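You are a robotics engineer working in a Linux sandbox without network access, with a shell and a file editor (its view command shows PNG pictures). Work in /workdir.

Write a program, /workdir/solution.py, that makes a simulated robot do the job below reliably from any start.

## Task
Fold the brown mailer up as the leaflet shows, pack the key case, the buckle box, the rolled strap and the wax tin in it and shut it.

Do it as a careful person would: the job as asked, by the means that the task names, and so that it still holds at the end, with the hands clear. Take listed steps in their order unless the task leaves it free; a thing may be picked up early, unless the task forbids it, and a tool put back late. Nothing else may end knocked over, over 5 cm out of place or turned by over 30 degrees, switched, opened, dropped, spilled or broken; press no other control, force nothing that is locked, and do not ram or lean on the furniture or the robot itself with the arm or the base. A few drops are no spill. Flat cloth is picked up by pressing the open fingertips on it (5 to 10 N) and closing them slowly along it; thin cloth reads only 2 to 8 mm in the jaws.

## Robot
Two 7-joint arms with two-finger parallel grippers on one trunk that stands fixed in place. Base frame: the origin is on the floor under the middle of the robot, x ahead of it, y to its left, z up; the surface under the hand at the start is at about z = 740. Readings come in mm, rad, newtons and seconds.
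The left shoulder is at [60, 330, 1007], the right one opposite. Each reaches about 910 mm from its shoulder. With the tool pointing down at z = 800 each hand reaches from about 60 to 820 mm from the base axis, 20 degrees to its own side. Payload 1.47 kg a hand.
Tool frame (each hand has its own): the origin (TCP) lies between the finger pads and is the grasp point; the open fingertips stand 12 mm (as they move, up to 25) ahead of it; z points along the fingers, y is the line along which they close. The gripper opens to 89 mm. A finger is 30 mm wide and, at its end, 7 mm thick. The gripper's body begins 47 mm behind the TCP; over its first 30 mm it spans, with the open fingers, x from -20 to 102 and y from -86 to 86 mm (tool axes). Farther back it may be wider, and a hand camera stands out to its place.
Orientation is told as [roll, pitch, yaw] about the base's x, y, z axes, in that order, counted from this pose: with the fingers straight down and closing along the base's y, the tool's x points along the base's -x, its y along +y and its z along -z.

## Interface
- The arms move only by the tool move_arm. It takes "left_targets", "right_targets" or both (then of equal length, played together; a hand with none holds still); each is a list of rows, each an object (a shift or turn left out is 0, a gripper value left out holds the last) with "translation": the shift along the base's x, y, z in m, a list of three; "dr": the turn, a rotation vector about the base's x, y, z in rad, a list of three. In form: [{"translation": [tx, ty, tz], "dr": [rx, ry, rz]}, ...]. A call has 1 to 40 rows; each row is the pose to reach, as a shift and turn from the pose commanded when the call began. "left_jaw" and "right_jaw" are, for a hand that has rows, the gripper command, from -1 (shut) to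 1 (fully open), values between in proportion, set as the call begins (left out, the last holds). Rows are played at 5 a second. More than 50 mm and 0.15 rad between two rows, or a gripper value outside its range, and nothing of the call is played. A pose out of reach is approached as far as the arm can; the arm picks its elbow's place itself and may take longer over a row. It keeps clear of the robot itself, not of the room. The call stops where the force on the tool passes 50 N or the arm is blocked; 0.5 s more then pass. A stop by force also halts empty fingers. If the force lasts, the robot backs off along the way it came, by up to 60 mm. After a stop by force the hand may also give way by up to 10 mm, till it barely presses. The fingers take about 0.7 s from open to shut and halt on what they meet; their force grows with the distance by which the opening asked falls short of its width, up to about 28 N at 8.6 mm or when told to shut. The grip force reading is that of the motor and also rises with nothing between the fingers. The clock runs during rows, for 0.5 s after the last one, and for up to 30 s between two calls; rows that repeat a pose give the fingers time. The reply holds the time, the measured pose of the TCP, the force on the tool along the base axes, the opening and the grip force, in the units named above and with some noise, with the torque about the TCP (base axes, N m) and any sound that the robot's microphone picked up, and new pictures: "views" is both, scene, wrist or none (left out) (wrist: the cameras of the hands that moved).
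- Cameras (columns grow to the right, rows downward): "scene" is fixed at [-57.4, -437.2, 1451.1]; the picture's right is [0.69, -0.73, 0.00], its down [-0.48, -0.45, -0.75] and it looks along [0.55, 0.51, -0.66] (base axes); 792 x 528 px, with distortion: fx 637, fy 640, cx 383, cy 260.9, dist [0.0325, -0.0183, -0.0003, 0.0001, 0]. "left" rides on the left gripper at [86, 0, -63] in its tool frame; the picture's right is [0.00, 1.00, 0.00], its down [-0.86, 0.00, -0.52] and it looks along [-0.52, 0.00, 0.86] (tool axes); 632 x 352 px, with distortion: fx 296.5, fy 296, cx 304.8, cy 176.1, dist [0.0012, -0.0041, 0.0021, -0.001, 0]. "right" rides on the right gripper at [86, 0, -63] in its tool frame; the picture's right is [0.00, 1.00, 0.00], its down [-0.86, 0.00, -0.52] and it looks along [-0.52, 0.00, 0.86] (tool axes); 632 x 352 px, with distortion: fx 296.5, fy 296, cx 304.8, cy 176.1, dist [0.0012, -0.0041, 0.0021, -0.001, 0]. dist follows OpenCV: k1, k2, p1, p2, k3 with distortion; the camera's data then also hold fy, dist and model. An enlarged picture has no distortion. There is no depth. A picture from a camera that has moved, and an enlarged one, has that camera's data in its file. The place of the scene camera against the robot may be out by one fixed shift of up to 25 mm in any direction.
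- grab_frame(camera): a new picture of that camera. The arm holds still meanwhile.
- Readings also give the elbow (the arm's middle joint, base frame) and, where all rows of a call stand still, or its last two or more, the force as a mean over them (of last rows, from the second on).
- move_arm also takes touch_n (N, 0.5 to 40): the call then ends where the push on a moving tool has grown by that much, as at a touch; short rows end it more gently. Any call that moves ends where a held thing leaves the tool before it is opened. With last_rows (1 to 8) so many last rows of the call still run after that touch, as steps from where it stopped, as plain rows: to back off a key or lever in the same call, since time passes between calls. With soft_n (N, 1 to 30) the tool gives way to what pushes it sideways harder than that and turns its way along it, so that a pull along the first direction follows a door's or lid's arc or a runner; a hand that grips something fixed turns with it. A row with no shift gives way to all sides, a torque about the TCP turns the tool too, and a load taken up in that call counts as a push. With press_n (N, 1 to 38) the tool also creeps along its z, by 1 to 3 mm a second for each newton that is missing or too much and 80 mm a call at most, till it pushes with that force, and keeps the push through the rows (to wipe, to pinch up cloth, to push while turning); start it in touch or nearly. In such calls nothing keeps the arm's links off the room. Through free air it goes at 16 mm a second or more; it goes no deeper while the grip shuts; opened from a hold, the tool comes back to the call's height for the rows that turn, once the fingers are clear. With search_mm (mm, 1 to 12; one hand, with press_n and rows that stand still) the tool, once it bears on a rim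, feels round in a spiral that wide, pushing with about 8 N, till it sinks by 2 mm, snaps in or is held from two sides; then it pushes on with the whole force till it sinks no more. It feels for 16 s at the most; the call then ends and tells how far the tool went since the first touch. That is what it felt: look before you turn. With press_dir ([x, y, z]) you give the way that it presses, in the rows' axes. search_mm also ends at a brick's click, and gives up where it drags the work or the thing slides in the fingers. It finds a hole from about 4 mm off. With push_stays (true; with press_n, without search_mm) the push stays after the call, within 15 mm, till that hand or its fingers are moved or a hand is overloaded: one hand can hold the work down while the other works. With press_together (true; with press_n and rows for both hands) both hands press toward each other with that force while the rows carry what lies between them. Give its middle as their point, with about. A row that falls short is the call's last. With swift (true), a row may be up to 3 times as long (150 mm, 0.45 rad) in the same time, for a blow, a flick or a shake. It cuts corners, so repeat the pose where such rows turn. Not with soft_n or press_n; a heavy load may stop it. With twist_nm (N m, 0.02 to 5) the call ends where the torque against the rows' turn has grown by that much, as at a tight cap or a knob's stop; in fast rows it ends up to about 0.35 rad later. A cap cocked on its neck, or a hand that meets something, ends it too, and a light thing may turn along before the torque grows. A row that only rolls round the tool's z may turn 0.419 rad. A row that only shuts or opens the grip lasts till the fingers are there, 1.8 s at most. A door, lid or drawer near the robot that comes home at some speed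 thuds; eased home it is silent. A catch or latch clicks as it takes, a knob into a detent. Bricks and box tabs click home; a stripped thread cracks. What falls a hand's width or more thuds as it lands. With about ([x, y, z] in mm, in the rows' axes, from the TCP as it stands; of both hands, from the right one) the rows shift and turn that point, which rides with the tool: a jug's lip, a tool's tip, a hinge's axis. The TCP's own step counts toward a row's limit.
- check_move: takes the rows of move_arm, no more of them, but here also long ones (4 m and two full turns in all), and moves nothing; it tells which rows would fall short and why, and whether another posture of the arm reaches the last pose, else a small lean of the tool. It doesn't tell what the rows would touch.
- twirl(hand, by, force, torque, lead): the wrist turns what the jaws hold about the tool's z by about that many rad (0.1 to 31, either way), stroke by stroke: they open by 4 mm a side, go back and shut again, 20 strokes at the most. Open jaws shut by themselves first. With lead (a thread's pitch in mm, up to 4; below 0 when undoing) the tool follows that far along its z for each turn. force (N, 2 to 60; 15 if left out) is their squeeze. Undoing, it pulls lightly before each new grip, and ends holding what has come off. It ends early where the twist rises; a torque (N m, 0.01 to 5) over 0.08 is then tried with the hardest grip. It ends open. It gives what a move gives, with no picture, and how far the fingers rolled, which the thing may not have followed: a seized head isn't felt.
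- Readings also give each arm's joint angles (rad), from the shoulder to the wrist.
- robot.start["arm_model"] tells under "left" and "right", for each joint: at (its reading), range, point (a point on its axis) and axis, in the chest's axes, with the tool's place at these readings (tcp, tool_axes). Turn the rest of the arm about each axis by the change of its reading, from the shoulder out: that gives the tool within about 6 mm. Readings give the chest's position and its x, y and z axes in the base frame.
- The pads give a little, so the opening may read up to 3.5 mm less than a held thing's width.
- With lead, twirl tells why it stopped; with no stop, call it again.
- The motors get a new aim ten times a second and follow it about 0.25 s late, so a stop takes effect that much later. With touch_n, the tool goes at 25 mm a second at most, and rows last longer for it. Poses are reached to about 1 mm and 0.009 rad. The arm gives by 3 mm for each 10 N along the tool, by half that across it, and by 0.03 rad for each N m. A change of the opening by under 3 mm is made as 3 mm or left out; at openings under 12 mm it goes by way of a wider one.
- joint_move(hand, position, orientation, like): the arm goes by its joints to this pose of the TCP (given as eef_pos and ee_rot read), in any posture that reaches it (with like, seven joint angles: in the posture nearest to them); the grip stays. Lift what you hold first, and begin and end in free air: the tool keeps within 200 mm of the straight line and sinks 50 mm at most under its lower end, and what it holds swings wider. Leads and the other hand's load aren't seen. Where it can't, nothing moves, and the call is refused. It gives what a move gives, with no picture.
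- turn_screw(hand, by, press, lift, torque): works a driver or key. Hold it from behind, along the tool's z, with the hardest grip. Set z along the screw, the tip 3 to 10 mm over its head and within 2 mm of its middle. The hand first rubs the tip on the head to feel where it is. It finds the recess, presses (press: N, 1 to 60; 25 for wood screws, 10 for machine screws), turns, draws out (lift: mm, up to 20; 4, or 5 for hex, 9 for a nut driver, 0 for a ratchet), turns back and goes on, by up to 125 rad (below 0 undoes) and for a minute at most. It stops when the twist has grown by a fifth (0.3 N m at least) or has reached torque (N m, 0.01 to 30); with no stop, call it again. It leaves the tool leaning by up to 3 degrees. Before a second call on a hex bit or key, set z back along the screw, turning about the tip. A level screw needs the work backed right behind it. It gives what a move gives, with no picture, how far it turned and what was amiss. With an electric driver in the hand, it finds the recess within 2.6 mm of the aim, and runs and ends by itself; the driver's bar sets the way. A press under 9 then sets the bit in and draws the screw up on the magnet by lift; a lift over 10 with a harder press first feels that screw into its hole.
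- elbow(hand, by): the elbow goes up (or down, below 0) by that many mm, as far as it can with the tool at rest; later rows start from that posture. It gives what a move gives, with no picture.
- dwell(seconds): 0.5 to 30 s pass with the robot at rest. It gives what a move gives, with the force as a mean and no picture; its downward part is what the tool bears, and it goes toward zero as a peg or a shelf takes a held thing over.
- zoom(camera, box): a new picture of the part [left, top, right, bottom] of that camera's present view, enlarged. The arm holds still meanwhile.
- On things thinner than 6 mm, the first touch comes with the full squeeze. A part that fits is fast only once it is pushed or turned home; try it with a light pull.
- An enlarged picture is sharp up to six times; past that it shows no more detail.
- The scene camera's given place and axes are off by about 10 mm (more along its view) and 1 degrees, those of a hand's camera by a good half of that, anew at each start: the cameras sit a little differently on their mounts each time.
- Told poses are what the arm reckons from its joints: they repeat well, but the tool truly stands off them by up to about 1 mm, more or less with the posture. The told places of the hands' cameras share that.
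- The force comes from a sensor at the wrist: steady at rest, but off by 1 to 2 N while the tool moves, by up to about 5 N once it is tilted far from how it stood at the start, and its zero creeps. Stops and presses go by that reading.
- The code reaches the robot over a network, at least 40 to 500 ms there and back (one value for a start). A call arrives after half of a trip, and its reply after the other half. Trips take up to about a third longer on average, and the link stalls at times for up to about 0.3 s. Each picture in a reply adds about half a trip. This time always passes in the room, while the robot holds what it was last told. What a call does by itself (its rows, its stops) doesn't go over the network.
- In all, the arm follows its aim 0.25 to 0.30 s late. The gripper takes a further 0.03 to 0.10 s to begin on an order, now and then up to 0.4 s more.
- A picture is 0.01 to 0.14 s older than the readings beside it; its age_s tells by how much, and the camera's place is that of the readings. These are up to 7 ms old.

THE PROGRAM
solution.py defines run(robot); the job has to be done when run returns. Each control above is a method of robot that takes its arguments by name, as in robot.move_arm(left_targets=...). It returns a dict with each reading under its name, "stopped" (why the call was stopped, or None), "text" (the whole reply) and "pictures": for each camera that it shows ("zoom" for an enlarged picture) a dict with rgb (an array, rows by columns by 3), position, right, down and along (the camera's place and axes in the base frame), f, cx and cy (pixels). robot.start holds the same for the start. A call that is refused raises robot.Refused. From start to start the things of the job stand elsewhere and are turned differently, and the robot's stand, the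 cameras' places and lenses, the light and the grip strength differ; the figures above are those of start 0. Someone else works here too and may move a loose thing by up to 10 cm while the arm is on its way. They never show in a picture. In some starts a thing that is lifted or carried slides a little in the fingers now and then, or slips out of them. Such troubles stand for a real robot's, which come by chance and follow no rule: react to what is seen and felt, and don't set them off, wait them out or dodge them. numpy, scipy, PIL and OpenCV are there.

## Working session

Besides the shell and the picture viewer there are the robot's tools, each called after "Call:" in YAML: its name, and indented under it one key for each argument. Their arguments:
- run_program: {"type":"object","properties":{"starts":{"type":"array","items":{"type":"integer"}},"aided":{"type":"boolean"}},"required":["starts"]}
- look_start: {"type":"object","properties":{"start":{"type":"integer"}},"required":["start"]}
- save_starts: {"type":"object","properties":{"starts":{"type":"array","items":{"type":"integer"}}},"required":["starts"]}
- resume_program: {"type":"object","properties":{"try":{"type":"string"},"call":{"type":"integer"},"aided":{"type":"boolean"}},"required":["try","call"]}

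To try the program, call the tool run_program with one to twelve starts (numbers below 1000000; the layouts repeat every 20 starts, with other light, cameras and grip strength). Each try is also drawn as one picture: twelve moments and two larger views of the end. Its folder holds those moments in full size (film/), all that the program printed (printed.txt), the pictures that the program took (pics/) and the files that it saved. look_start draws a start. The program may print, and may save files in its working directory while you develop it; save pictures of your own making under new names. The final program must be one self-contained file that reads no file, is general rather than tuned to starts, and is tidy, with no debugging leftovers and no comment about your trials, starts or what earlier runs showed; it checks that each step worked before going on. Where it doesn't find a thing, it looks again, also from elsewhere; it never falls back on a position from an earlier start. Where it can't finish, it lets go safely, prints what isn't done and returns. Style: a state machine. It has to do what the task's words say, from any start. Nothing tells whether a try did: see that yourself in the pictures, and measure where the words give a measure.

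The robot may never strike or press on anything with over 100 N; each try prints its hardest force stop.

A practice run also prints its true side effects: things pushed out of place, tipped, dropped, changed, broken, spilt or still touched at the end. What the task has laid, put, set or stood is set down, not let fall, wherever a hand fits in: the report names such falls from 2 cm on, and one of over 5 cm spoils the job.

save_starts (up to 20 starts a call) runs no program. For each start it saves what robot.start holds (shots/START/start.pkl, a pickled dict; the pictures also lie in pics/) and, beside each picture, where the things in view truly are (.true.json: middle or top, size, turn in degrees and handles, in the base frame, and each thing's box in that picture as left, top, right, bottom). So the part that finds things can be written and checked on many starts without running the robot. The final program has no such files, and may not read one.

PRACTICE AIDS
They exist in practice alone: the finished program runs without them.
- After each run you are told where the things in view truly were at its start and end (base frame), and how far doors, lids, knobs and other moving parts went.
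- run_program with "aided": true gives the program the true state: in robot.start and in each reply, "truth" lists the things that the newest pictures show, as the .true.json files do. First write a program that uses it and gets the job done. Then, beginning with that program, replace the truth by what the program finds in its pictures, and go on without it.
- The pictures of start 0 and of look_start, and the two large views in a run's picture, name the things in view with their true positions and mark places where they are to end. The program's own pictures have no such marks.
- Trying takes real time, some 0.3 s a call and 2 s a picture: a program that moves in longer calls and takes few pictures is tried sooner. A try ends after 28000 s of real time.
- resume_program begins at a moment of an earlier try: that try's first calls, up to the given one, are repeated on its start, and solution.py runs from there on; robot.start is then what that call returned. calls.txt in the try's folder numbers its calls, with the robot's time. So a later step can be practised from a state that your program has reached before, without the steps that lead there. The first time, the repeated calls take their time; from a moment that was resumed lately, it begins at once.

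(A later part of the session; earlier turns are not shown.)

```bash
cd /workdir && sed -n 1,330p src/e_job.py
```

```text
# ---------------------------------------------------------------- the job


class Job:
    """A state machine: the first state whose aim is not met is the one that runs.

    Each state looks before it touches anything. If the mailer is not as the last state should have left it, or
    something does not feel right, the hands withdraw, the mailer is measured anew and the states take it from there.
    """

    TRIES = 4

    def __init__(self, robot):
        self.robot, self.arms = robot, Arms(robot)
        self.mounts = {name: np.zeros(6) for name in HAND.values()}
        self.mailer = self.room = None
        self.places = {}  # the place chosen for each station
        self.unseen = {}  # the former angle of each crease that was folded since the last look
        self.goods, self.packed, self.held = {}, set(), None
        self.board = vec(470, -210)
        self.checked = set()

    def states(self):
        """name: (what it does, whether its aim is met)"""
        def over(least, *creases):
            return self.mailer is not None and all(self.mailer.angles[name] > least for name in creases)

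        def at(station):
            place = self.places.get(id(station))
            return place is not None and (abs(self.mailer.place - place) < (25, 25, 5)).all()

        formed, winged = over(85, "left inner", "right inner"), over(80, "left wing", "right wing") and over(30, "lid")
        states = {
            "survey the table": (self.survey, self.room is not None),
            "place the blank": (self.drag, at(FOR_WALLS) or over(6, "back")),
            "raise the back wall": (self.back_wall, over(60, "back")),
            "raise the front wall": (self.front_wall, over(75, "front")),
            "place it for the sides": (partial(self.shift, FOR_SIDES), at(FOR_SIDES) or formed)}
        for side, name in HAND.items():
            states[f"fold the {name} ears in"] = partial(self.ears, side), over(60, name + " front ear", name + " back ear")
        for side, name in HAND.items():
            states[f"lift the {name} side"] = partial(self.lift_side, side), over(10, name + " outer")
            states[f"roll the {name} side in"] = partial(self.roll_side, side), over(85, name + " inner")
            if side == LEFT:
                states["tip the lid back"] = self.tip_lid, not over(2, "lid") or "goods" in self.checked
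        states["place it for packing"] = partial(self.shift, FOR_LID), at(FOR_LID) or winged
        for name in GOODS:
            states[f"pack the {name}"] = partial(self.pack, name), name in self.packed
        states.update({
            "check the goods": (self.check_goods, "goods" in self.checked),
            "fold the wings in": (self.wings, winged),
            "fold the tuck": (self.crease_tuck, over(35, "tuck")),
            "shut the lid": (self.shut, over(85, "lid")),
            "check the box": (self.check_box, "box" in self.checked)})
        return states

    def undone(self):
        return [name for name, (_, met) in self.states().items() if not met]

    def run(self):
        tries, lost = Counter(), False
        while (undone := self.undone()) and max(tries.values(), default=0) < self.TRIES:
            state = "recover" if lost else undone[0]
            try:
                (self.recover if lost else self.states()[state][0])()
                tries[state] += state in self.undone()
                lost = False
            except (Trouble, self.robot.Refused) as trouble:
                print(f"{state}: {trouble}")
                tries[state] += 1
                lost = True
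        if undone:
            self.withdraw()
            print("Not done: " + ", ".join(undone))

    # ------------------------------------------------------------ looking

    def view(self, name):
        picture = self.robot.grab_frame(camera=name)["pictures"][name]
        return View(name, picture, self.mounts.get(name, np.zeros(6)))

    def views(self):
        return [self.view(name) for name in self.mounts]

    def adopt(self, mailer):
        self.mailer = mailer
        self.arms.reframe(mailer.frame)

    def expect(self, angles):
        """Notes how creases should now stand; the next look checks it."""
        self.unseen = {**{name: self.mailer.angles[name] for name in angles}, **self.unseen}
        self.mailer = self.mailer.changed(angles)

    def look(self):
        """Measures the mailer from where the hands are, and checks that it has the shape expected."""
        views = self.views()
        mailer, unsure = fit(self.mailer, views)
        if unsure > 2 or mailer.misfit(views) > 0.04:
            raise Trouble("the mailer is not as expected")
        for name, former in self.unseen.items():
            if mailer.changed({name: former}).overlap(views) > mailer.overlap(views) + 300:
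                raise Trouble(f"the {name} crease did not fold")
        self.unseen = {}
        self.adopt(mailer)

    def look_from(self, side, pose):
        self.arms.swing_to(side, pose, pose)
        self.arms.dwell(0.5)
        return self.view(HAND[side])

    def survey(self):
        """Finds the blank, sets the hands' cameras true on its outline and maps the free table."""
        scene = [self.view("scene")]
        middle = find_blank(scene + self.views()).frame(vec(60, 0, 0))
        self.arms.reframe(level_pose(np.clip(middle[0], 440, 520), np.clip(middle[1], 150, 240), TABLE, 15))
        views = [self.look_from(side, post(side)) for side in HAND]
        for side in HAND:
            views.append(self.look_from(side, viewing(np.zeros(3), lean(side * Y, 12), X, 400)))
            views.append(self.look_from(side, viewing(np.zeros(3), lean(side * Y, 8), -side * Y, 440)))
            self.arms.swing_to(side, post(side), post(side))
        mounts = dict(self.mounts)
        mailer, unsure = fit(find_blank(views[:2]), views, mounts, (14, 12, 5, 2))
        if unsure > 2 or mailer.misfit(views) > 0.04:
            raise Trouble("the blank was not found")
        self.mounts, self.room = mounts, Room(views, mailer)
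        self.adopt(mailer)

    def measure(self):
        """Measures the mailer's place and shape anew, from both posts."""
        views = [self.look_from(side, post(side)) for side in HAND]
        mailer = max((search(self.mailer.moved(self.mailer.place + (x, y, 0)), views, 16)
                      for x, y in ((0, 0), (70, 0), (-70, 0), (0, 70), (0, -70))), key=lambda m: m.overlap(views))
        for _ in range(2):
            for name in PANELS:
                if name in self.unseen:
                    now = mailer.angles[name]
                    mailer = max((mailer.changed({name: angle}) for angle in (now, *np.arange(-20, 96, 4))),
                                 key=lambda m: m.overlap(views) + 60 * (m.angles[name] == now))
            mailer = search(mailer, views, 4)
        mailer, unsure = fit(mailer, views)
        if unsure > 2 or mailer.misfit(views) > 0.08:
            raise Trouble("the mailer was not found")
        self.unseen = {}
        self.adopt(mailer)

    def withdraw(self):
        """Lets go and takes both hands up and out to their sides."""
        arms = self.arms
        arms.move({side: arms.pose(side) for side in HAND}, step=5, hold=1)
        if self.held:
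            self.set_down(arms.aim[RIGHT].p[2] - 20)
        for side in HAND:
            if 1.5 < arms.opening(side) < 25:
                arms.open(side, arms.opening(side) + 12)
        back = {side: aim - aim.R[:, 2] * 45 for side, aim in arms.aim.items() if aim.p[2] < 260}
        if back:
            arms.move(back, step=15)
            arms.move({side: [above(pose, 200), Pose((-30, side * 270, 220), pose.R)] for side, pose in back.items()})

    def recover(self):
        if self.mailer is not None:
            self.withdraw()
            self.measure()

    def approach(self, goals, jaws):
        """Takes the hands round the outside to above their goals, looks, and lowers them there."""
        arms = self.arms
        aside = {side: vec(-30, side * 270, above(goal).p[2] + 40) for side, goal in goals.items()}
        arms.move({side: [above(arms.aim[side]), Pose(aside[side], arms.aim[side].R)] for side in goals}, jaws)
        for side, goal in goals.items():
            arms.swing_to(side, Pose(aside[side], goal.R), goal)
        arms.move({side: above(goal) for side, goal in goals.items()}, hold=1)
        self.look()
        arms.move(goals)

    # ------------------------------------------------------------ moving the mailer

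    def goal_frame(self, station):
        """Chooses the mailer's place at a station, and gives the way there in its present frame."""
        place = self.places[id(station)] = self.room.choose(self.mailer.place, station)
        goal = self.mailer.frame.inverse() @ self.mailer.moved(place).frame
        return place, [Pose().towards(goal, part) for part in sweep(0, 1, 0.1)]

    def drag(self):
        """Slides the flat blank along with a fingertip in each of two opposite notches."""
        arms = self.arms
        self.approach({side: in_notch(side, 8, 15) for side in HAND}, {LEFT: 0, RIGHT: 0})
        place, way = self.goal_frame(FOR_WALLS)
        arms.move({side: [in_notch(side, 8, -1), in_notch(side, 0.5, -1)] for side in HAND}, step=5, hold=1)
        arms.move({side: [frame @ in_notch(side, 0.5, -1) for frame in way] for side in HAND}, step=15, hold=1)
        self.adopt(self.mailer.moved(place))
        arms.move({side: [in_notch(side, 6, 2), in_notch(side, 6, 60)] for side in HAND}, step=20)

    def shift(self, station):
        """Slides the mailer along by its front wall."""
        arms, grip = self.arms, fingers(vec(-64.5, 30, 30), lean(-X, 1), -Y)
        self.approach({RIGHT: grip + Z * 55}, {RIGHT: 34})
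        place, way = self.goal_frame(station)
        arms.move({RIGHT: grip}, step=15, hold=1)
        arms.grip([RIGHT], 1.5, 5)
        arms.move({RIGHT: [frame @ grip for frame in way]}, step=10, hold=1)
        self.adopt(self.mailer.moved(place))
        arms.open(RIGHT, 24)
        arms.move({RIGHT: grip + Z * 70})

    # ------------------------------------------------------------ folding

    def pry(self, side, pose, inward, along, squeeze, resistance, last, ease):
        """Lifts a flat panel by the friction of a finger that is pressed against its edge.

        `pose`, `inward` and `along` give, for each angle, the finger's pose, the way it presses and the way it goes.
        """
        arms, off, extra, done = self.arms, pose(0) - inward(0) * 8, 0, 0

        def wanted(angle):
            return squeeze * np.interp(angle, [18, 40], [1, ease])

        def pushing(angle, down=0):
            force = (wanted(angle) + extra) * inward(angle) + resistance * min(angle / 15, 1) * along(angle)
            return arms.bearing(side, pose(angle) + sunk, force - Z * down)

        def felt(angle):
            return (free - arms.force(side)) @ inward(angle)

        arms.move({side: [off + Z * 10, off + Z * 2]}, step=8, hold=3)
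        free = arms.force(side)
        arms.move({side: off - Z * 2}, step=4, hold=3)
        sunk = Z * (arms.pose(side).p[2] - off.p[2])  # where the table really is
        arms.move({side: [off.towards(pose(0), 0.3) + sunk - Z, pushing(0, 2.5), pushing(0, 1)]}, step=4, hold=3)
        for _ in range(4):
            if abs(squeeze - felt(0)) < 0.1 * squeeze:
                break
            extra += np.clip(1.3 * (squeeze - felt(0)), -4, 5)
            arms.move({side: pushing(0, 1)}, step=4, hold=3)
        for stop in sorted({3, 7, 13, 22, 33, last}):
            arms.move({side: [pushing(angle) for angle in sweep(done, stop, 1 if stop < 10 else 2)]}, hold=3)
            if felt(stop) < 1.2:
                raise Trouble("the finger slipped off the edge")
            extra, done = extra + np.clip(wanted(stop) - felt(stop), -2, 3), stop
        arms.dwell(3)

    def back_wall(self):
        """Pries the lid and the back wall up, then bends the wall past upright so that it stays."""
        arms, edge = self.arms, folded("lid", self.mailer.angles)(vec(235, 0, 0))
        angle = np.degrees(np.arctan2(edge[2], edge[0] - 64))
        floor, flap = standing(-35, 0, vec(-1, -0.3, 0), 25, vec(0.3, 1, 0)), standing(-15, -198, -Y, 15, X)
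        start = at_wing_edge(0, 180) + Z * 10 if angle < 3 else behind_lid(angle, 190)
        self.approach({LEFT: start, RIGHT: floor + Z * 14}, {LEFT: PRY_OPENING, RIGHT: 0})
        arms.press(RIGHT, floor, vec(2, 0, -28))
        self.expect({"back": 74, "lid": 6})
        if angle < 3:
            self.pry(LEFT, at_wing_edge, lambda a: -vec(cos(a), 0.3, sin(a)), lambda a: vec(-sin(a), 0, cos(a)),
                     8, 1.5, 33, 0.8)
            angle = 8
            arms.move({LEFT: [at_wing_edge(a, np.interp(a, [8, 16, 30], [182, 172, 170])) for a in sweep(33, angle, 3)]
                       + [behind_lid(angle, 190)]}, hold=1)
        arms.move({LEFT: behind_lid(angle, 172)}, step=6, hold=1)
        arms.move({LEFT: [behind_lid(a) for a in sweep(angle, 106, 3)]}, hold=10)
        arms.move({LEFT: [behind_lid(a) for a in sweep(106, 38, 6)]})
        arms.move({RIGHT: [floor, floor + Z * 20, floor + vec(-20, -198, 20), flap + Z * 20]}, step=30)
        arms.press(RIGHT, flap, -Z * 28)
        arms.move({LEFT: [behind_lid(a) for a in sweep(38, 138, 3.2)]}, hold=1)
        arms.dwell(5)
        arms.move({LEFT: [behind_lid(a) for a in sweep(138, 60, 6)]}, hold=1)
        arms.move({LEFT: [behind_lid(60), behind_lid(60) + vec(0, 130, 30)], RIGHT: [flap, flap + Z * 60]})

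    def front_wall(self):
        """Pries the front wall up, pushes it upright and then presses it far over so that it stays."""
        arms, angle = self.arms, self.mailer.angles["front"]
        floor, flap = standing(8, 84, Y, 33, Y), standing(24, 150, Y, 25, Y)
        first = max(angle - 8, 16)

        def pushing(a, share=1):
            force = vec(np.interp(a, [0, 90, 125], [0, 4, 2]), 0, np.interp(a, [0, 90, 125], [4.5, 0, -4]))
            return arms.bearing(RIGHT, at_front_edge(a, 62, np.interp(a, [20, 100], [13, 10]), 20), share * force)

        def pressing(a, share=1):
            way = unit(vec(sin(a), 0, cos(a) - np.interp(a, [90, 140], [0, 0.6])))
            return arms.bearing(RIGHT, on_front_wall(a), share * np.interp(a, [45, 90, 135, 152], [0, 4, 7, 14]) * way)

        start = at_front_edge(0, 70) + Z * 10 if angle < 16 else at_front_edge(first, 72, 0, 20)
        self.approach({LEFT: floor + Z * 14, RIGHT: start}, {LEFT: 0, RIGHT: PRY_OPENING})
        self.expect({"front": 89})
        if angle < 16:
            arms.press(LEFT, floor, vec(-6, 0, -30))
            self.pry(RIGHT, at_front_edge, lambda a: vec(cos(a), 0, -sin(a)), lambda a: vec(sin(a), 0, cos(a)),
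                     13, 4, 48, 0.85)
            arms.move({RIGHT: [at_front_edge(a, np.interp(a, [20, 34, 48], [70, 61, 59])) for a in sweep(48, 20, 4)]})
        arms.move({RIGHT: at_front_edge(first, 68, 13, 20)}, hold=2)
        arms.move({LEFT: [floor, floor + Z * 14, flap + Z * 14]}, step=25)
        arms.press(LEFT, flap, vec(-2, 0, -30))
        arms.move({RIGHT: [pushing(a) for a in sweep(first, 105, 3)]}, hold=5)
        arms.move({RIGHT: [pushing(a, 0.3) for a in sweep(105, 50, 8)] + [pushing(50, 0) + vec(-25, 0, 45)]})
        arms.move({RIGHT: [pressing(38) + Z * 50, pressing(38) + Z * 45, pressing(38)]}, {RIGHT: 0}, step=15)
        arms.move({RIGHT: [pressing(a) for a in (*sweep(38, 128, 4), *sweep(128, 151, 1.5))]}, hold=1)
        arms.dwell(8)
        arms.move({RIGHT: [pressing(a, 0.3) for a in sweep(151, 70, 5)]}, hold=1)
        arms.move({RIGHT: [on_front_wall(70), on_front_wall(70) + Z * 70],
                   LEFT: [flap, flap + Z * 15, flap + vec(-20, 90, 60)]})
        self.mailer = self.mailer.changed({"left front ear": -19, "right front ear": -19})

    def ears(self, side):
        """Bends each ear of one side far in, so that it springs back to about square."""
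        arms, floor = self.arms, on_floor(-side)
        self.approach({side: on_ear(side, "front", 87, -38, 47, 4) + side * Y * 60, -side: floor + Z * 14},
                      {LEFT: 0, RIGHT: 0})
        arms.press(-side, floor, -Z * 25)
        for wall, wall_angle, first in (("front", 87, -38), ("back", 74, -22)):
            tip = partial(on_ear, side, wall, wall_angle)
            self.expect({f"{HAND[side]} {wall} ear": 80})
            if wall == "back":
                arms.move({side: tip(first, 47, 4) + side * Y * 75 + Z * 10}, hold=1)
            arms.move({side: tip(first, 47, 4)}, step=20)
            arms.move({side: [tip(a, np.interp(a, [0, 40], [47, 42])) for a in sweep(first, 143, 5)]}, hold=2)
            arms.dwell(4)
            arms.move({side: [tip(a) for a in sweep(143, 55, 10)] + [tip(55) + side * Y * 85]}, hold=1)
        arms.move({-side: [floor, floor + Z * 15]})

    def lift_side(self, side):
        """Pries a side flap up until it keeps enough of a slope for a finger to get under it."""
        arms, edge = self.arms, partial(at_side_edge, side)
        floor = standing(-3, side * 55, -side * Y, 10, -side * Y)
        self.approach({side: edge(0) + vec(-8, 0, 12), -side: floor + Z * 14}, {LEFT: 0, RIGHT: 0})
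        arms.press(-side, floor, vec(-3, 0, -32))
        self.expect({HAND[side] + " outer": 17})
        self.pry(side, edge, lambda a: X, lambda a: vec(0, -side * sin(a), cos(a)), 5.8, 1.7, 42, 0.9)
        arms.move({side: [arms.bearing(side, edge(a), X * np.interp(a, [18, 30], [0, 5])) for a in sweep(42, 18, 4)]
                   + [edge(18) - X * 10]})
        arms.move({side: [edge(18) - X * 10, edge(18) + vec(-10, side * 60, 0), above(under_side(side, 11, 150), 110)],
```

```bash
cd /workdir && sed -n 330,620p src/e_job.py
```

```text
        arms.move({side: [edge(18) - X * 10, edge(18) + vec(-10, side * 60, 0), above(under_side(side, 11, 150), 110)],
                   -side: [floor, floor + Z * 30, above(on_floor(-side))]}, step=25, hold=1)

    def roll_side(self, side):
        """Raises a side wall, rolls its inner wall over the ears and presses its tabs into the floor."""
        arms, name, floor = self.arms, HAND[side], on_floor(-side)
        start = under_side(side, 11, 150)
        if np.linalg.norm(arms.aim[side].p - above(start, 110).p) < 10:
            self.look()
            arms.move({side: start, -side: floor + Z * 14})
        else:
            self.approach({side: start, -side: floor + Z * 14}, {LEFT: 0, RIGHT: 0})
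        arms.press(-side, floor, -Z * 25)
        self.expect({name + " outer": 90, name + " top": 88, name + " inner": 92})
        arms.move({side: [under_side(side, a, np.interp(a, [40, 75], [113, 118])) for a in (11, *sweep(11, 78, 4))]
                   + [rolling(side, 0, 0, 35)]}, step=15, hold=1)
        arms.move({side: rolling(side, 0, 60, 35)}, {side: 60}, hold=1)
        arms.move({side: [rolling(side, a, 60, np.interp(a, [0, 85], [35, 30])) for a in sweep(0, 85, 5)]}, hold=2)
        if self.mailer.angles[HAND[-side] + " inner"] < 85:
            self.square_walls(-side)
        for angle, opening, tilt in ((108, 53, 20), (125, 46, 12), (140, 40, 6), (150, 34, 0)):
            arms.move({side: rolling(side, angle, opening, tilt, 85)}, {side: opening}, step=4, hold=3)
        arms.move({side: across_side(side, 93, 25)}, {side: 26}, step=2, hold=3)
        for out, height in ((96, 26), (98, 28), (99.5, 30), (99.5, 32)):
            arms.move({side: across_side(side, out, height)}, {side: 0}, step=1, hold=6)
            if arms.opening(side) < 11:
                break
        arms.move({side: across_side(side, 99.5, 23)}, step=2, hold=8)
        if not 7 < arms.opening(side) < 11:
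            raise Trouble(f"the {name} wall is {arms.opening(side):.1f} mm thick")
        top = across_side(side, 98, 72.5)
        arms.move({side: across_side(side, 99.5, 26)}, {side: 30}, hold=2)
        arms.move({side: top + Z * 16}, step=15, hold=1)
        arms.move({side: top + Z * 14}, {side: 0}, hold=1)
        arms.press(side, top, -Z * 22)
        arms.dwell(2)
        arms.move({side: [top, top + Z * 5, top + Z * 60]}, step=20)
        arms.move({-side: [arms.pose(-side) + Z * height for height in (0, 8, 90)]}, step=20)
        self.mailer = self.mailer.changed({"front": 88.5, "back": 88.5, name + " front ear": 90, name + " back ear": 90})

    def square_walls(self, side):
        """Draws the front and back walls upright by the ears of one side, so that the other side can roll over."""
        arms = self.arms
        arms.move({side: [on_floor(side) + Z * height for height in (0, 5, 85)]}, step=25)
        for wall, first, force in (("front", 84, 3), ("back", 70, 6)):
            tip = partial(over_ear, side, wall)
            arms.move({side: [tip(first, 25), tip(first, 3)]}, step=25, hold=1)
            arms.move({side: [arms.bearing(side, tip(a), -Z * np.interp(a - first, [0, 4], [0, force]))
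                              for a in sweep(first, 87.5, 1.5)]}, hold=3)
            if wall == "front":
                arms.move({side: [tip(88, 3), tip(88, 30)]}, step=15)

    def tip_lid(self):
        """Bends the lid backwards until it rests clear of the box's opening."""
        arms, wall, angle = self.arms, on_side_wall(LEFT), self.mailer.angles["lid"] + 10
        self.approach({LEFT: wall + Z * 14, RIGHT: before_lid(angle)}, {LEFT: 0, RIGHT: 0})
        arms.press(LEFT, wall, -Z * 20)
        self.expect({"lid": -6})
        arms.move({RIGHT: [before_lid(a) for a in sweep(angle, -24, 2.5)]}, hold=10)
        arms.move({RIGHT: [before_lid(a) for a in sweep(-24, 12, 4)]})
        arms.move({LEFT: [wall, wall + Z * 10, wall + Z * 60]}, step=20)

    # ------------------------------------------------------------ packing

    def find_goods(self, name):
        """Looks down on the board, and on its surroundings if need be, until this thing is found."""
        near = self.goods[name].p[:2] if name in self.goods else self.board
        for shift in ((0, 0), (110, 0), (-110, 0), (0, 170), (0, -120)):
            spot = np.clip(near + shift, (330, -350), (640, 120))
            view = self.look_from(RIGHT, self.arms.frame.inverse() @ viewing(vec(*spot, TABLE), lean(-X, 8), -X, 380))
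            found = {other: find_good(GOODS[other], view, spot) for other in GOODS if other not in self.packed}
            self.goods.update({other: pose for other, pose in found.items() if pose})
            if found[name]:
                return
        raise Trouble(f"the {name} is not to be seen")

    def grip_yaw(self, name):
        """The thing's yaw, of those that it looks the same at, that suits the wrist and leaves the fingers room."""
        good, pose = GOODS[name], self.goods[name]
        best = np.degrees(np.arctan2(pose.p[1] + 330, pose.p[0] - 60)) - 112
        if good.length != good.width:
            return best + (pose.yaw - best + 90) % 180 - 90
        others = [self.goods[other](corners(GOODS[other])).mean(0) for other in self.goods.keys() - self.packed - {name}]
        tips = both_sides([(0, good.width / 2 + 18)])

        def room(yaw):
            ends = level_pose(*pose.p, yaw)([(x, y, 10) for x, y in tips])
            return min([60, *(np.linalg.norm(ends - other, axis=1).min() for other in others)]) + yaw / 100

        return max(best + np.arange(-75, 76, 15), key=room)

    def pick(self, name):
        """Grips a thing and lifts it a little. Returns its place in the mailer's frame (x, y, z, yaw)."""
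        arms, good, grip = self.arms, GOODS[name], on_good(GOODS[name])

        def place():
            return vec(*arms.frame.inverse()(self.goods[name].p), self.grip_yaw(name) - arms.frame.yaw)

        for attempt in range(3):
            if attempt or name not in self.goods:
                self.find_goods(name)
            pose = level_pose(*place()) @ grip
            arms.swing_to(RIGHT, pose + Z * 130, pose)
            views = []
            for height in (90, 32):
                arms.move({RIGHT: level_pose(*place()) @ grip + Z * height}, {RIGHT: good.width + 20}, hold=2)
                views.append(self.view("right"))
                pose, share = fit_good(good, views, self.goods[name])
                if share < 0.7:
                    break
                self.goods[name] = pose
            else:
                break
        else:
            raise Trouble(f"the {name} is not where it was seen")
        pose = level_pose(*place()) @ grip
        arms.move({RIGHT: pose + Z * 28}, hold=1)
        arms.move({RIGHT: pose}, step=5, hold=1, touch_n=6)
        if arms.pose(RIGHT).p[2] > pose.p[2] + 6:
            raise Trouble(f"the fingers came down on the {name}")
        arms.grip([RIGHT], good.width - 4, good.width + 3)
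        self.held = name
        self.carry([pose + Z * 30], 10)
        return place()

    def carry(self, way, step):
        self.arms.move({RIGHT: way}, step=step, hold=2, carrying=True)
        name = self.held
        if self.arms.opening(RIGHT) < GOODS[name].width - 4:
            self.held = None
            del self.goods[name]
            self.board = tool_pose(self.arms.last, RIGHT).p[:2]
            raise Trouble(f"the {name} slipped out")

    def set_down(self, depth):
        """Lowers what is held until it touches, by `depth` at the most, and lets go of it."""
        arms = self.arms
        arms.move({RIGHT: arms.aim[RIGHT] - Z * depth}, step=max(1.5, depth / 30), touch_n=3, carrying=True)
        rest = arms.pose(RIGHT) + Z * 0.5
        arms.move({RIGHT: rest}, {RIGHT: GOODS[self.held].width + 5}, hold=3)
        self.held = None
        arms.move({RIGHT: [rest + Z * 25, rest + Z * 90]}, step=15)

    def pack(self, name):
        arms, good, grip = self.arms, GOODS[name], on_good(GOODS[name])
        aside = Pose((-30, -215, 150), arms.aim[RIGHT].R)
        arms.move({RIGHT: [above(arms.aim[RIGHT]), aside], LEFT: above(arms.aim[LEFT])})
        if np.linalg.norm(arms.aim[LEFT].p - post(LEFT).p) > 30:
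            arms.move({LEFT: Pose((-30, 270, 200), arms.aim[LEFT].R)})
            arms.swing_to(LEFT, post(LEFT), post(LEFT))
        start = self.pick(name)
        x, y, yaw = good.spot
        wait = vec(min(x, 0), -200, 80, yaw)
        self.carry([level_pose(*(start + (wait - start) * part + vec(0, 0, 30 * (1 - part), 0))) @ grip
                    for part in sweep(0, 1, 0.25)], 25)
        self.look()
        self.carry([level_pose(x, y, 84, yaw) @ grip], 25)
        held, share = fit_good(good, [self.view("right")], arms.frame @ arms.pose(RIGHT) @ grip.inverse(), (4, 0, 4, 0))
        slide = (arms.frame.inverse()(held.p) - vec(x, y, 84)) * (share > 0.5)
        self.carry([level_pose(*(vec(x, y, height) - slide), yaw) @ grip for height in (84, CARD + 10)], 25)
        self.set_down(16)
        self.goods[name] = arms.frame @ level_pose(x, y, CARD, yaw)
        self.packed.add(name)
        if good.pushed:
            self.push(good)
            self.goods[name] = arms.frame @ level_pose(x, good.pushed, CARD, yaw)

    def push(self, good):
        """Pushes a thing towards the side of the box."""
        arms, way, high = self.arms, np.sign(good.pushed), vec(-30, 0, 130)
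        start = partial(beside_good, good, good.spot[1] - way * 6)
        arms.move({RIGHT: [Pose(high, arms.aim[RIGHT].R), Pose(high, start(0).R), start(32)]}, {RIGHT: 16}, hold=1)
        arms.move({RIGHT: start(6)}, step=4, touch_n=5)
        arms.move({RIGHT: beside_good(good, good.pushed, 6)}, step=4, hold=2)
        arms.move({RIGHT: [beside_good(good, good.pushed - way * 5, height) for height in (6, 100)]}, step=25)

    def check_goods(self):
        """Looks into the box: each thing must lie on its floor, clear of where the wings and the tuck go."""
        arms = self.arms
        over = fingers(vec(-12, 12, 125), Z, Y)
        arms.move({RIGHT: [Pose((-30, 0, 135), arms.aim[RIGHT].R), Pose((-30, 0, 135), over.R), over]}, {RIGHT: 0}, hold=2)
        view = self.view("right")
        for name, good in GOODS.items():
            pose, share = fit_good(good, [view], self.goods[name], (8, 8, 0, 8))
            if share < 0.6:
                self.packed.remove(name)
                del self.goods[name]
        if len(self.packed) == len(GOODS):
            self.checked.add("goods")

    # ------------------------------------------------------------ shutting

    def wings(self):
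        """Folds both wings, steers them into the box and presses the lid down far enough to keep them there."""
        arms, off = self.arms, -100 * sin(self.mailer.angles["lid"]) * X
        self.approach({side: on_wing(side, 0, 0, 15, 50) + off for side in HAND}, {LEFT: 40, RIGHT: 40})
        arms.move({side: on_wing(side, 0, 0, 15) + off for side in HAND}, step=20, hold=1)
        arms.move({side: on_wing(side, 0, 0, 15) for side in HAND}, step=5, hold=1)
        arms.grip(HAND, 1.5, 5)
        self.expect({"lid": 51, "left wing": 88, "right wing": 88})
        arms.move({side: [on_wing(side, a, 0, 15) for a in sweep(0, 100, 5)] for side in HAND}, hold=2)
        for side in HAND:
            arms.open(side, 12)
            arms.move({side: on_wing(side, 100)}, hold=1)
            arms.grip([side], 1.5, 5)
        arms.move({side: [on_wing(side, 100, a) - Z * min(1, a / 6) for a in sweep(0, 45, 3)] for side in HAND}, hold=2)
        arms.move({side: [on_wing(side, a, 45) - Z for a in sweep(100, 91, 3)] for side in HAND}, hold=1)
        for side in HAND:
            clear = on_wing(side, 90, 45, 2, 28)
            arms.move({side: on_wing(side, 91, 45)}, {side: 14}, hold=3)
            arms.move({side: [clear, clear + side * Y * 70, fingers(vec(-10, side * 190, 170), Z, X)]}, step=15, hold=1)
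            if side == LEFT:
                over = on_lid(42, 95, 30, 35)
                arms.move({LEFT: [over + vec(0, 130, 20), over, on_lid(42, 95, 30, 5)]}, {LEFT: 0}, step=20)
                arms.move({LEFT: [on_lid(a, 95, 30) for a in (43, 45)]}, step=3, hold=2)
        arms.move({LEFT: [on_lid(a, 67 / sin(a), 30) for a in sweep(45, 72, 1.5)]}, hold=5)
        arms.move({LEFT: [on_lid(a, 67 / sin(a), 30) for a in sweep(72, 42, 3)] + [on_lid(42, 100, 30, 35)]}, hold=2)

    def brace(self, right):
        """Sets the left hand against the back of the box, while the right one goes to a pose beside it."""
        arms = self.arms
        if np.linalg.norm(arms.aim[LEFT].p - behind_box().p) > 10:
            arms.move({LEFT: Pose(behind_box(30).p + Z * 120, arms.aim[LEFT].R)}, {LEFT: 56})
            arms.swing_to(LEFT, behind_box(25) + Z * 110, behind_box())
            arms.swing_to(RIGHT, *right)
            self.look()
            arms.move({LEFT: [behind_box(12) + Z * 60, behind_box(12)]}, step=20, hold=1)
            arms.move({LEFT: behind_box(-3)}, step=3, hold=2)
            self.adopt(self.mailer.moved((*self.mailer.frame(-3 * X)[:2], self.mailer.place[2])))
        else:
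            arms.swing_to(RIGHT, *right)
            self.look()

    def braced(self, force):
        return self.arms.bearing(LEFT, behind_box(), -X * force)

    def crease_tuck(self):
        """Pinches the tuck and twists it over, pushing it towards the lid so that the lid stays where it is."""
        arms, lid = self.arms, 46

        def pinch(angle, force):
            return arms.bearing(RIGHT, on_tuck(lid, angle), force * vec(sin(lid), 0, -cos(lid)))

        self.brace((on_tuck(lid, 0, 130), on_tuck(lid, 45)))
        arms.move({RIGHT: [on_tuck(lid, 0, 45), on_tuck(lid, 0)]}, {RIGHT: 50}, step=15, hold=1)
        arms.grip([RIGHT], 1.5, 5)
        self.expect({"tuck": 52})
        arms.move({RIGHT: pinch(0, 6), LEFT: self.braced(6 * sin(lid))}, step=2, hold=3)
        arms.move({RIGHT: [pinch(a, 6) for a in sweep(0, 96, 3)]}, hold=3)
        arms.dwell(3)
        back = [(a, np.interp(a, [52, 75], [0, 6])) for a in sweep(96, 52, 4)]
        arms.move({RIGHT: [pinch(a, force) for a, force in back],
                   LEFT: [self.braced(force * sin(lid)) for _, force in back]}, hold=2)
        arms.move({RIGHT: on_tuck(lid, 52)}, {RIGHT: 24}, hold=4)
        arms.move({RIGHT: [on_tuck(lid, 52, 45), on_tuck(lid, 52, 130)]}, step=20)
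        self.mailer = self.mailer.changed({"lid": lid})

    def shut(self):
        """Bends the tuck under, steers it in behind the front wall and presses the lid home."""
        arms = self.arms
        keys = np.array([(44, 50, 44, 0), (52, 66, 43, 1), (55, 85, 41, 3), (56, 112, 38, 4.5), (63, 112, 36, 4.5),
                         (71, 104, 33, 4), (75, 101, 29, 4)])  # lid, tuck, radius of the fingertip on the tuck, force
        first = astride_tuck(*keys[0, :3])
        self.brace((first + vec(0, -150, 60), astride_tuck(58, 90, 40)))
        arms.move({RIGHT: [first + Z * 40, first + Z * 5]}, {RIGHT: 54}, step=25)
        self.expect({"lid": 90, "tuck": 89})
        for start, end in zip(keys, keys[1:]):
            way = [start + (end - start) * part for part in sweep(0, 1, 3 / (abs(end - start) @ (2, 1, 0, 0)))]
            arms.move({RIGHT: [arms.bearing(RIGHT, astride_tuck(lid, tuck, radius),
                                            force * lid_panel("tuck", lid, tuck).R[:, 2])
                               for lid, tuck, radius, force in way],
                       LEFT: [self.braced(max(0, -force * cos(lid + tuck) - 2)) for lid, tuck, _, force in way]}, hold=2)
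        last = lid_panel("lid", keys[-1, 0]).inverse() @ astride_tuck(*keys[-1, :3])
        rear = last(vec(0, 27 * np.sign(last.R[0, 1]), tip_reach(54)))
        way = [fingers(lid_panel("lid", lid)(rear), lean(X, tilt), -Y, 54, X) for lid, tilt in ((75, 0), (76, 10), (83, 8))]
        arms.move({LEFT: [behind_box(10), behind_box(10) + Z * 90, behind_box(10) + vec(-60, 240, 120)]}, step=25)
        arms.move({RIGHT: way}, step=3, hold=2)
        arms.move({RIGHT: way[-1] + Z * 60}, step=8)
        arms.move({RIGHT: [on_lid(68, 108, -20, 25), on_lid(68, 108, -20, 3)]}, {RIGHT: 0}, step=20)
        arms.move({RIGHT: [on_lid(a, 108, -20) for a in (*sweep(68, 86, 2), *sweep(86, 93, 0.5))]}, hold=4)
        arms.move({RIGHT: [on_lid(90, 108, -20, gap) for gap in (10, 80)]}, step=15)

    def check_box(self):
        """Stands back, gives the lid time to spring open if it will, and measures it."""
        self.withdraw()
        self.arms.dwell(5)
        self.measure()
        if self.mailer.angles["lid"] > 85:
            self.checked.add("box")
```

```bash
cd /workdir && cat dev/dbg.py dev/main.py; cat dev/lk.py; cat dev/t34.py; cat dev/t37.py; ls runs | tail -20
```

```text
# ---- development aids
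import pickle, time, traceback
np.set_printoptions(precision=1, suppress=True, linewidth=200)
def trace(*a):
    with open('trace.txt','a') as f: print(*a,file=f)
def tname(n):
    n=n.replace('brown mailer ','')
    if n in('front wall','back wall'): return n.split()[0]
    if 'tuck' in n: return 'tuck'
    return n.replace(' lid wing',' wing').replace(' outer wall',' outer').replace(' wall top',' top').replace(' inner wall',' inner')
def abbr(k): return ''.join(w[0] for w in k.split()).upper() if ' ' in k else k
class Spy:
    """wraps the robot, logs every call"""
    def __init__(s,robot,n=0):
        s.r=robot; s.start=robot.start; s.Refused=robot.Refused; s.log=[]; s.ang={}; s.box=None; s.things={}; s.n=n; s.tag=''; s.line=(0,); s.job=None; s.t=0; s.shorts=[]
        s.note(robot.start,'start')
    def dump(s): pickle.dump(s.log,open('log.pkl','wb'))
    def note(s,r,what):
        old=dict(s.things)
        for t in r.get('truth',[]):
            if t['name']=='brown mailer': s.box=t
            elif 'now' in t: s.ang[tname(t['name'])]=t['now']
            else: s.things[t['name']]=t
        for k,t in s.things.items():
            if k in old and 'centre' in t and np.abs(np.subtract(t['centre'],old[k]['centre'])).max()>3 and not(s.job and s.job.held==k): trace('   MOVED',k,old[k]['centre'],'->',t['centre'],t.get('yaw'),t.get('tilt'))
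        if 'left_eef_pos' not in r: return
        s.t=r['t']; j=s.job
        e={k:v for k,v in r.items() if k not in('pictures','truth','arm_model')}; e.update(ang=dict(s.ang),box=s.box,things=dict(s.things),n=s.n,tag=s.tag,what=what,belief=(j.mailer.place,j.mailer.angles) if j and j.mailer else None)
        s.log.append(e)
        if s.n%25==0: s.dump()
        M=j.arms.frame.R if j else np.eye(3)
        f=lambda h:' '.join('%.0f'%v for v in np.array(r.get(h+'_mean force',r[h+'_force']))@M)
        prev=s.log[-2]['ang'] if len(s.log)>1 else {}
        ch=' '.join(f"{abbr(k)}={v:.0f}" for k,v in s.ang.items() if abs(v-prev.get(k,0))>1.5)
        bx=f"({s.box['centre'][0]:.0f},{s.box['centre'][1]:.0f},{s.box['centre'][2]-741.5:.0f}) {s.box['yaw']+90:.0f}/{s.box['tilt']}" if s.box else ''
        ex=[l for l in r['text'].split('\n') if any(k in l for k in('out of reach','sound','heard','click','thud'))]
        if any('out of reach' in e for e in ex): s.shorts.append((s.n,s.tag))
        line=(ch,bx,[np.round(np.array(r[h+'_force'])/3).tolist()+[round(r[h+'_gripper_width']/2)] for h in('left','right')]); same=line[1:]==s.line[1:] and not ch; s.line=line
        if not same or ex or r.get('stopped'):
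            trace(f"{s.n} t{r['t']:.0f} L[{f('left')}]w{r['left_gripper_width']:.0f} R[{f('right')}]w{r['right_gripper_width']:.0f} {bx} {ch}",*(['STOP',r['stopped'][:90]] if r.get('stopped') else []),*[e.replace('out of reach, approached as far as the arm can','SHORT')[:170] for e in ex])
    def place(s): return vec(s.box['centre'][0],s.box['centre'][1],(s.box['yaw']+270)%360-180)
    def __getattr__(s,name):
        f=getattr(s.r,name)
        def g(**k):
            s.n+=1
            r=f(**k)
            if name!='check_move': s.note(r,name)
            return r
        return g

GUIDE=False; RESUME=None; STOP=None; GIVEUP=3
class Quit(Exception): pass
class DevJob(Job):
    def __init__(s,robot):
        Job.__init__(s,robot); robot.job=s; s.looks=[]; s.snaps=[]; s.troubles=0; s.shot=[]
    def snap(s):
        P=lambda p:(p.p.tolist(),p.R.tolist())
        return dict(n=s.robot.n,tag=s.robot.tag,mounts={k:v.tolist() for k,v in s.mounts.items()},mailer=s.mailer and (s.mailer.place.tolist(),{k:float(v) for k,v in s.mailer.angles.items()}),unseen={k:float(v) for k,v in s.unseen.items()},
            places=[s.places[id(k)].tolist() if id(k) in s.places else None for k in (FOR_WALLS,FOR_SIDES,FOR_LID)],goods={k:P(v) for k,v in s.goods.items()},packed=sorted(s.packed),checked=sorted(s.checked),board=list(map(float,s.board)))
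    def restore(s,d):
        s.mounts={k:np.array(v) for k,v in d['mounts'].items()}; s.adopt(Mailer(*d['mailer'])); s.unseen=d['unseen']; s.places={id(k):np.array(v) for k,v in zip((FOR_WALLS,FOR_SIDES,FOR_LID),d['places']) if v}
        s.goods={k:Pose(v[0],np.array(v[1])) for k,v in d['goods'].items()}; s.packed=set(d['packed']); s.checked=set(d['checked']); s.board=np.array(d['board'])
        s.room=Room.__new__(Room); s.room.clear,s.room.inland=[cv2.resize(np.array(a,np.float32),TableMap.SHAPE[::-1]) for a in d['room']]
    def save(s):
        s.robot.dump(); pickle.dump(dict(looks=s.looks,snaps=s.snaps,room=s.room and (s.room.clear,s.room.inland)),open('looks.pkl','wb'))
    def wrap(s,name,f):
        def g():
            s.robot.tag=name; s.snaps.append(s.snap()); s.save(); trace(f'== {name} at call {s.robot.n} t{s.robot.t:.0f}')
            if name==STOP or s.troubles>=GIVEUP: raise Quit()
            try: f()
            except (Trouble,s.robot.Refused) as e: s.troubles+=1; trace('!! ',repr(e)); print(f'[{s.robot.n}] ',end=''); raise
        return g
    def states(s): return {k:(s.wrap(k,f),met) for k,(f,met) in Job.states(s).items()}
    def recover(s): s.wrap('recover',lambda:Job.recover(s))()
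    def view(s,name):
        v=Job.view(s,name); s.shot.append((s.robot.n,name)); s.lastviews=(getattr(s,'lastviews',[])+[v])[-2:]
        s.looks.append(dict(kind='view',n=s.robot.n,name=name,tag=s.robot.tag,things=dict(s.robot.things),held=s.held,mount=v.mount,tool=(tool_pose(s.arms.last,RIGHT).p,tool_pose(s.arms.last,RIGHT).R)))
        return v
    def judged(s,f,kind):
        r=s.robot; before=s.mailer; unseen=dict(s.unseen); s.shot=[]; t=time.process_time(); err=None
        try: f()
        except Trouble as e: err=e
        dt=time.process_time()-t; m=s.mailer
        s.looks.append(dict(kind=kind,shots=s.shot,tag=r.tag,before=before and (before.place,before.angles),unseen=unseen,after=m and (m.place,m.angles),truth=r.box and (r.place(),dict(r.ang)),mounts=dict(s.mounts),err=str(err)))
        if m is not None:
            msg=f'   {kind} {m.place} misfit {m.misfit(s.lastviews):.3f} {dt:.1f}s'
            if r.box:
                d=m.place-r.place(); bad={abbr(k):(round(v),round(r.ang[k])) for k,v in m.angles.items() if abs(v-r.ang.get(k,v))>4}
                msg+=f' err {d} {bad or ""}'
                if GUIDE and (err or np.abs(d[:2]).max()>2.5 or abs(d[2])>1.2):
                    msg+=f' GUIDED {err}'; print(r.n,r.tag,msg); s.adopt(Mailer(r.place(),{**m.angles,**r.ang})); s.unseen={}; err=None
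            trace(msg)
        if err: raise err
    def look(s): s.judged(lambda:Job.look(s),'look')
    def measure(s): s.judged(lambda:Job.measure(s),'measure')
    def survey(s): s.judged(lambda:Job.survey(s),'survey')
    def goal_frame(s,st):
        r=Job.goal_frame(s,st); trace('   goal',r[0]); return r
_fg=fit_good
def fit_good(good,views,guess,*a):
    p,sh=_fg(good,views,guess,*a); name=[k for k,g in GOODS.items() if g is good][0]; t=SPY.things.get(name)
    if not(a and a[0]==(8,8,0,16)): trace(f'   good {name} {p.p} {p.yaw:.1f} share {sh:.2f} moved {p.p-guess.p}',*(['err',p(Z*good.height/2)-t['centre'],'%.1f'%((p.yaw-t['yaw']+90)%180-90)] if t else []))
    return p,sh
def run(robot):
    global SPY
    robot=SPY=Spy(robot,RESUME['n'] if RESUME else 0); job=DevJob(robot)
    if RESUME: job.restore(RESUME)
    try: job.run()
    except Quit: pass
    finally:
        job.save(); print('end',robot.tag,'call',robot.n,'t',round(robot.t),'shorts',robot.shorts)
exec(open('/workdir/dev/vis.py').read())
def load(run):
    run=sorted(glob.glob('/workdir/runs/%s*'%run))[-1]; return run,pickle.load(open(run+'/looks.pkl','rb'))['looks']
def picture(run,looks,n):
    views=[l for l in looks if l['kind']=='view']; files=sorted(f for f in glob.glob(run+'/pics/*.png') if not f.split('/')[-1].startswith('000_'))
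    i=[l['n'] for l in views].index(n); f=files[i]; assert views[i]['name'] in f.split('/')[-1],(f,views[i]['name'])
    d=json.load(open(f[:-3]+'json')); d['rgb']=np.array(Image.open(f).convert('RGB')); return views[i],d
def getview(run,looks,n):
    l,d=picture(run,looks,n); v=View(l['name'],d,l['mount']); v.rgb=d['rgb']; return l,v
def sheet(ims,per,name='v'):
    ims=list(ims)
    while len(ims)%per: ims.append(ims[0]*0)
    Image.fromarray(np.vstack([np.hstack(ims[i:i+per]) for i in range(0,len(ims),per)])).save('/workdir/pics/%s.png'%name)
exec(open('/workdir/dev/lk.py').read())
ims=[]
for r in ('057_start35','057_start39'):
    run,looks=load(r); ns=[l['n'] for l in looks if l['kind']=='view' and l['tag']=='pack the key case']; print(ns)
    for n in (ns[0],ns[1],ns[2],ns[-1]):
        l,v=getview(run,looks,n); im=v.rgb.copy()
        for k,g in GOODS.items():
            t=l['things'].get(k)
            if not t: continue
            P=level_pose(*t['centre'],t['yaw'])-Z*g.height/2
            cv2.polylines(im,[cv2.convexHull(np.round(v.project(P(corners(g)))*8).astype(np.int32))],True,(0,0,255),1,cv2.LINE_AA,3)
            if k in('key case','buckle box'): cv2.drawContours(im,cv2.findContours((good_pixels(g,v)>0).astype(np.uint8),cv2.RETR_EXTERNAL,cv2.CHAIN_APPROX_SIMPLE)[0],-1,(255,255,0) if k=='key case' else (0,255,255),1)
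        ims.append(im)
    print(l['things']['key case'])
sheet(ims,2)
exec(open('/workdir/dev/lk.py').read())
run,looks=load('057_start21'); L=[l for l in looks if l['kind']=='measure'][-2:]
for L in L:
  views=[getview(run,looks,n)[1] for n,_ in L['shots']]; m=Mailer(*L['before']); print(L['tag'],m.place,L['truth'][0],L['unseen'],L['after'][0])
  for x,y in ((0,0),(70,0),(-70,0),(0,70),(0,-70)):
    s=search(m.moved(m.place+(x,y,0)),views,16); print(s.place,s.overlap(views),s.misfit(views))
  t=m.moved(L['truth'][0]); print([(a,round(t.changed({'lid':a}).overlap(views))) for a in (-20,0,16,40,60,80,90)])
049_start11
050_start11
051_start11
052_start11
053_start11
054_start11
055_start0
055_start1
055_start13
055_start19
055_start4
055_start7
056_start24
056_start31
056_start35
056_start39
057_start21
057_start24
057_start35
057_start39
```

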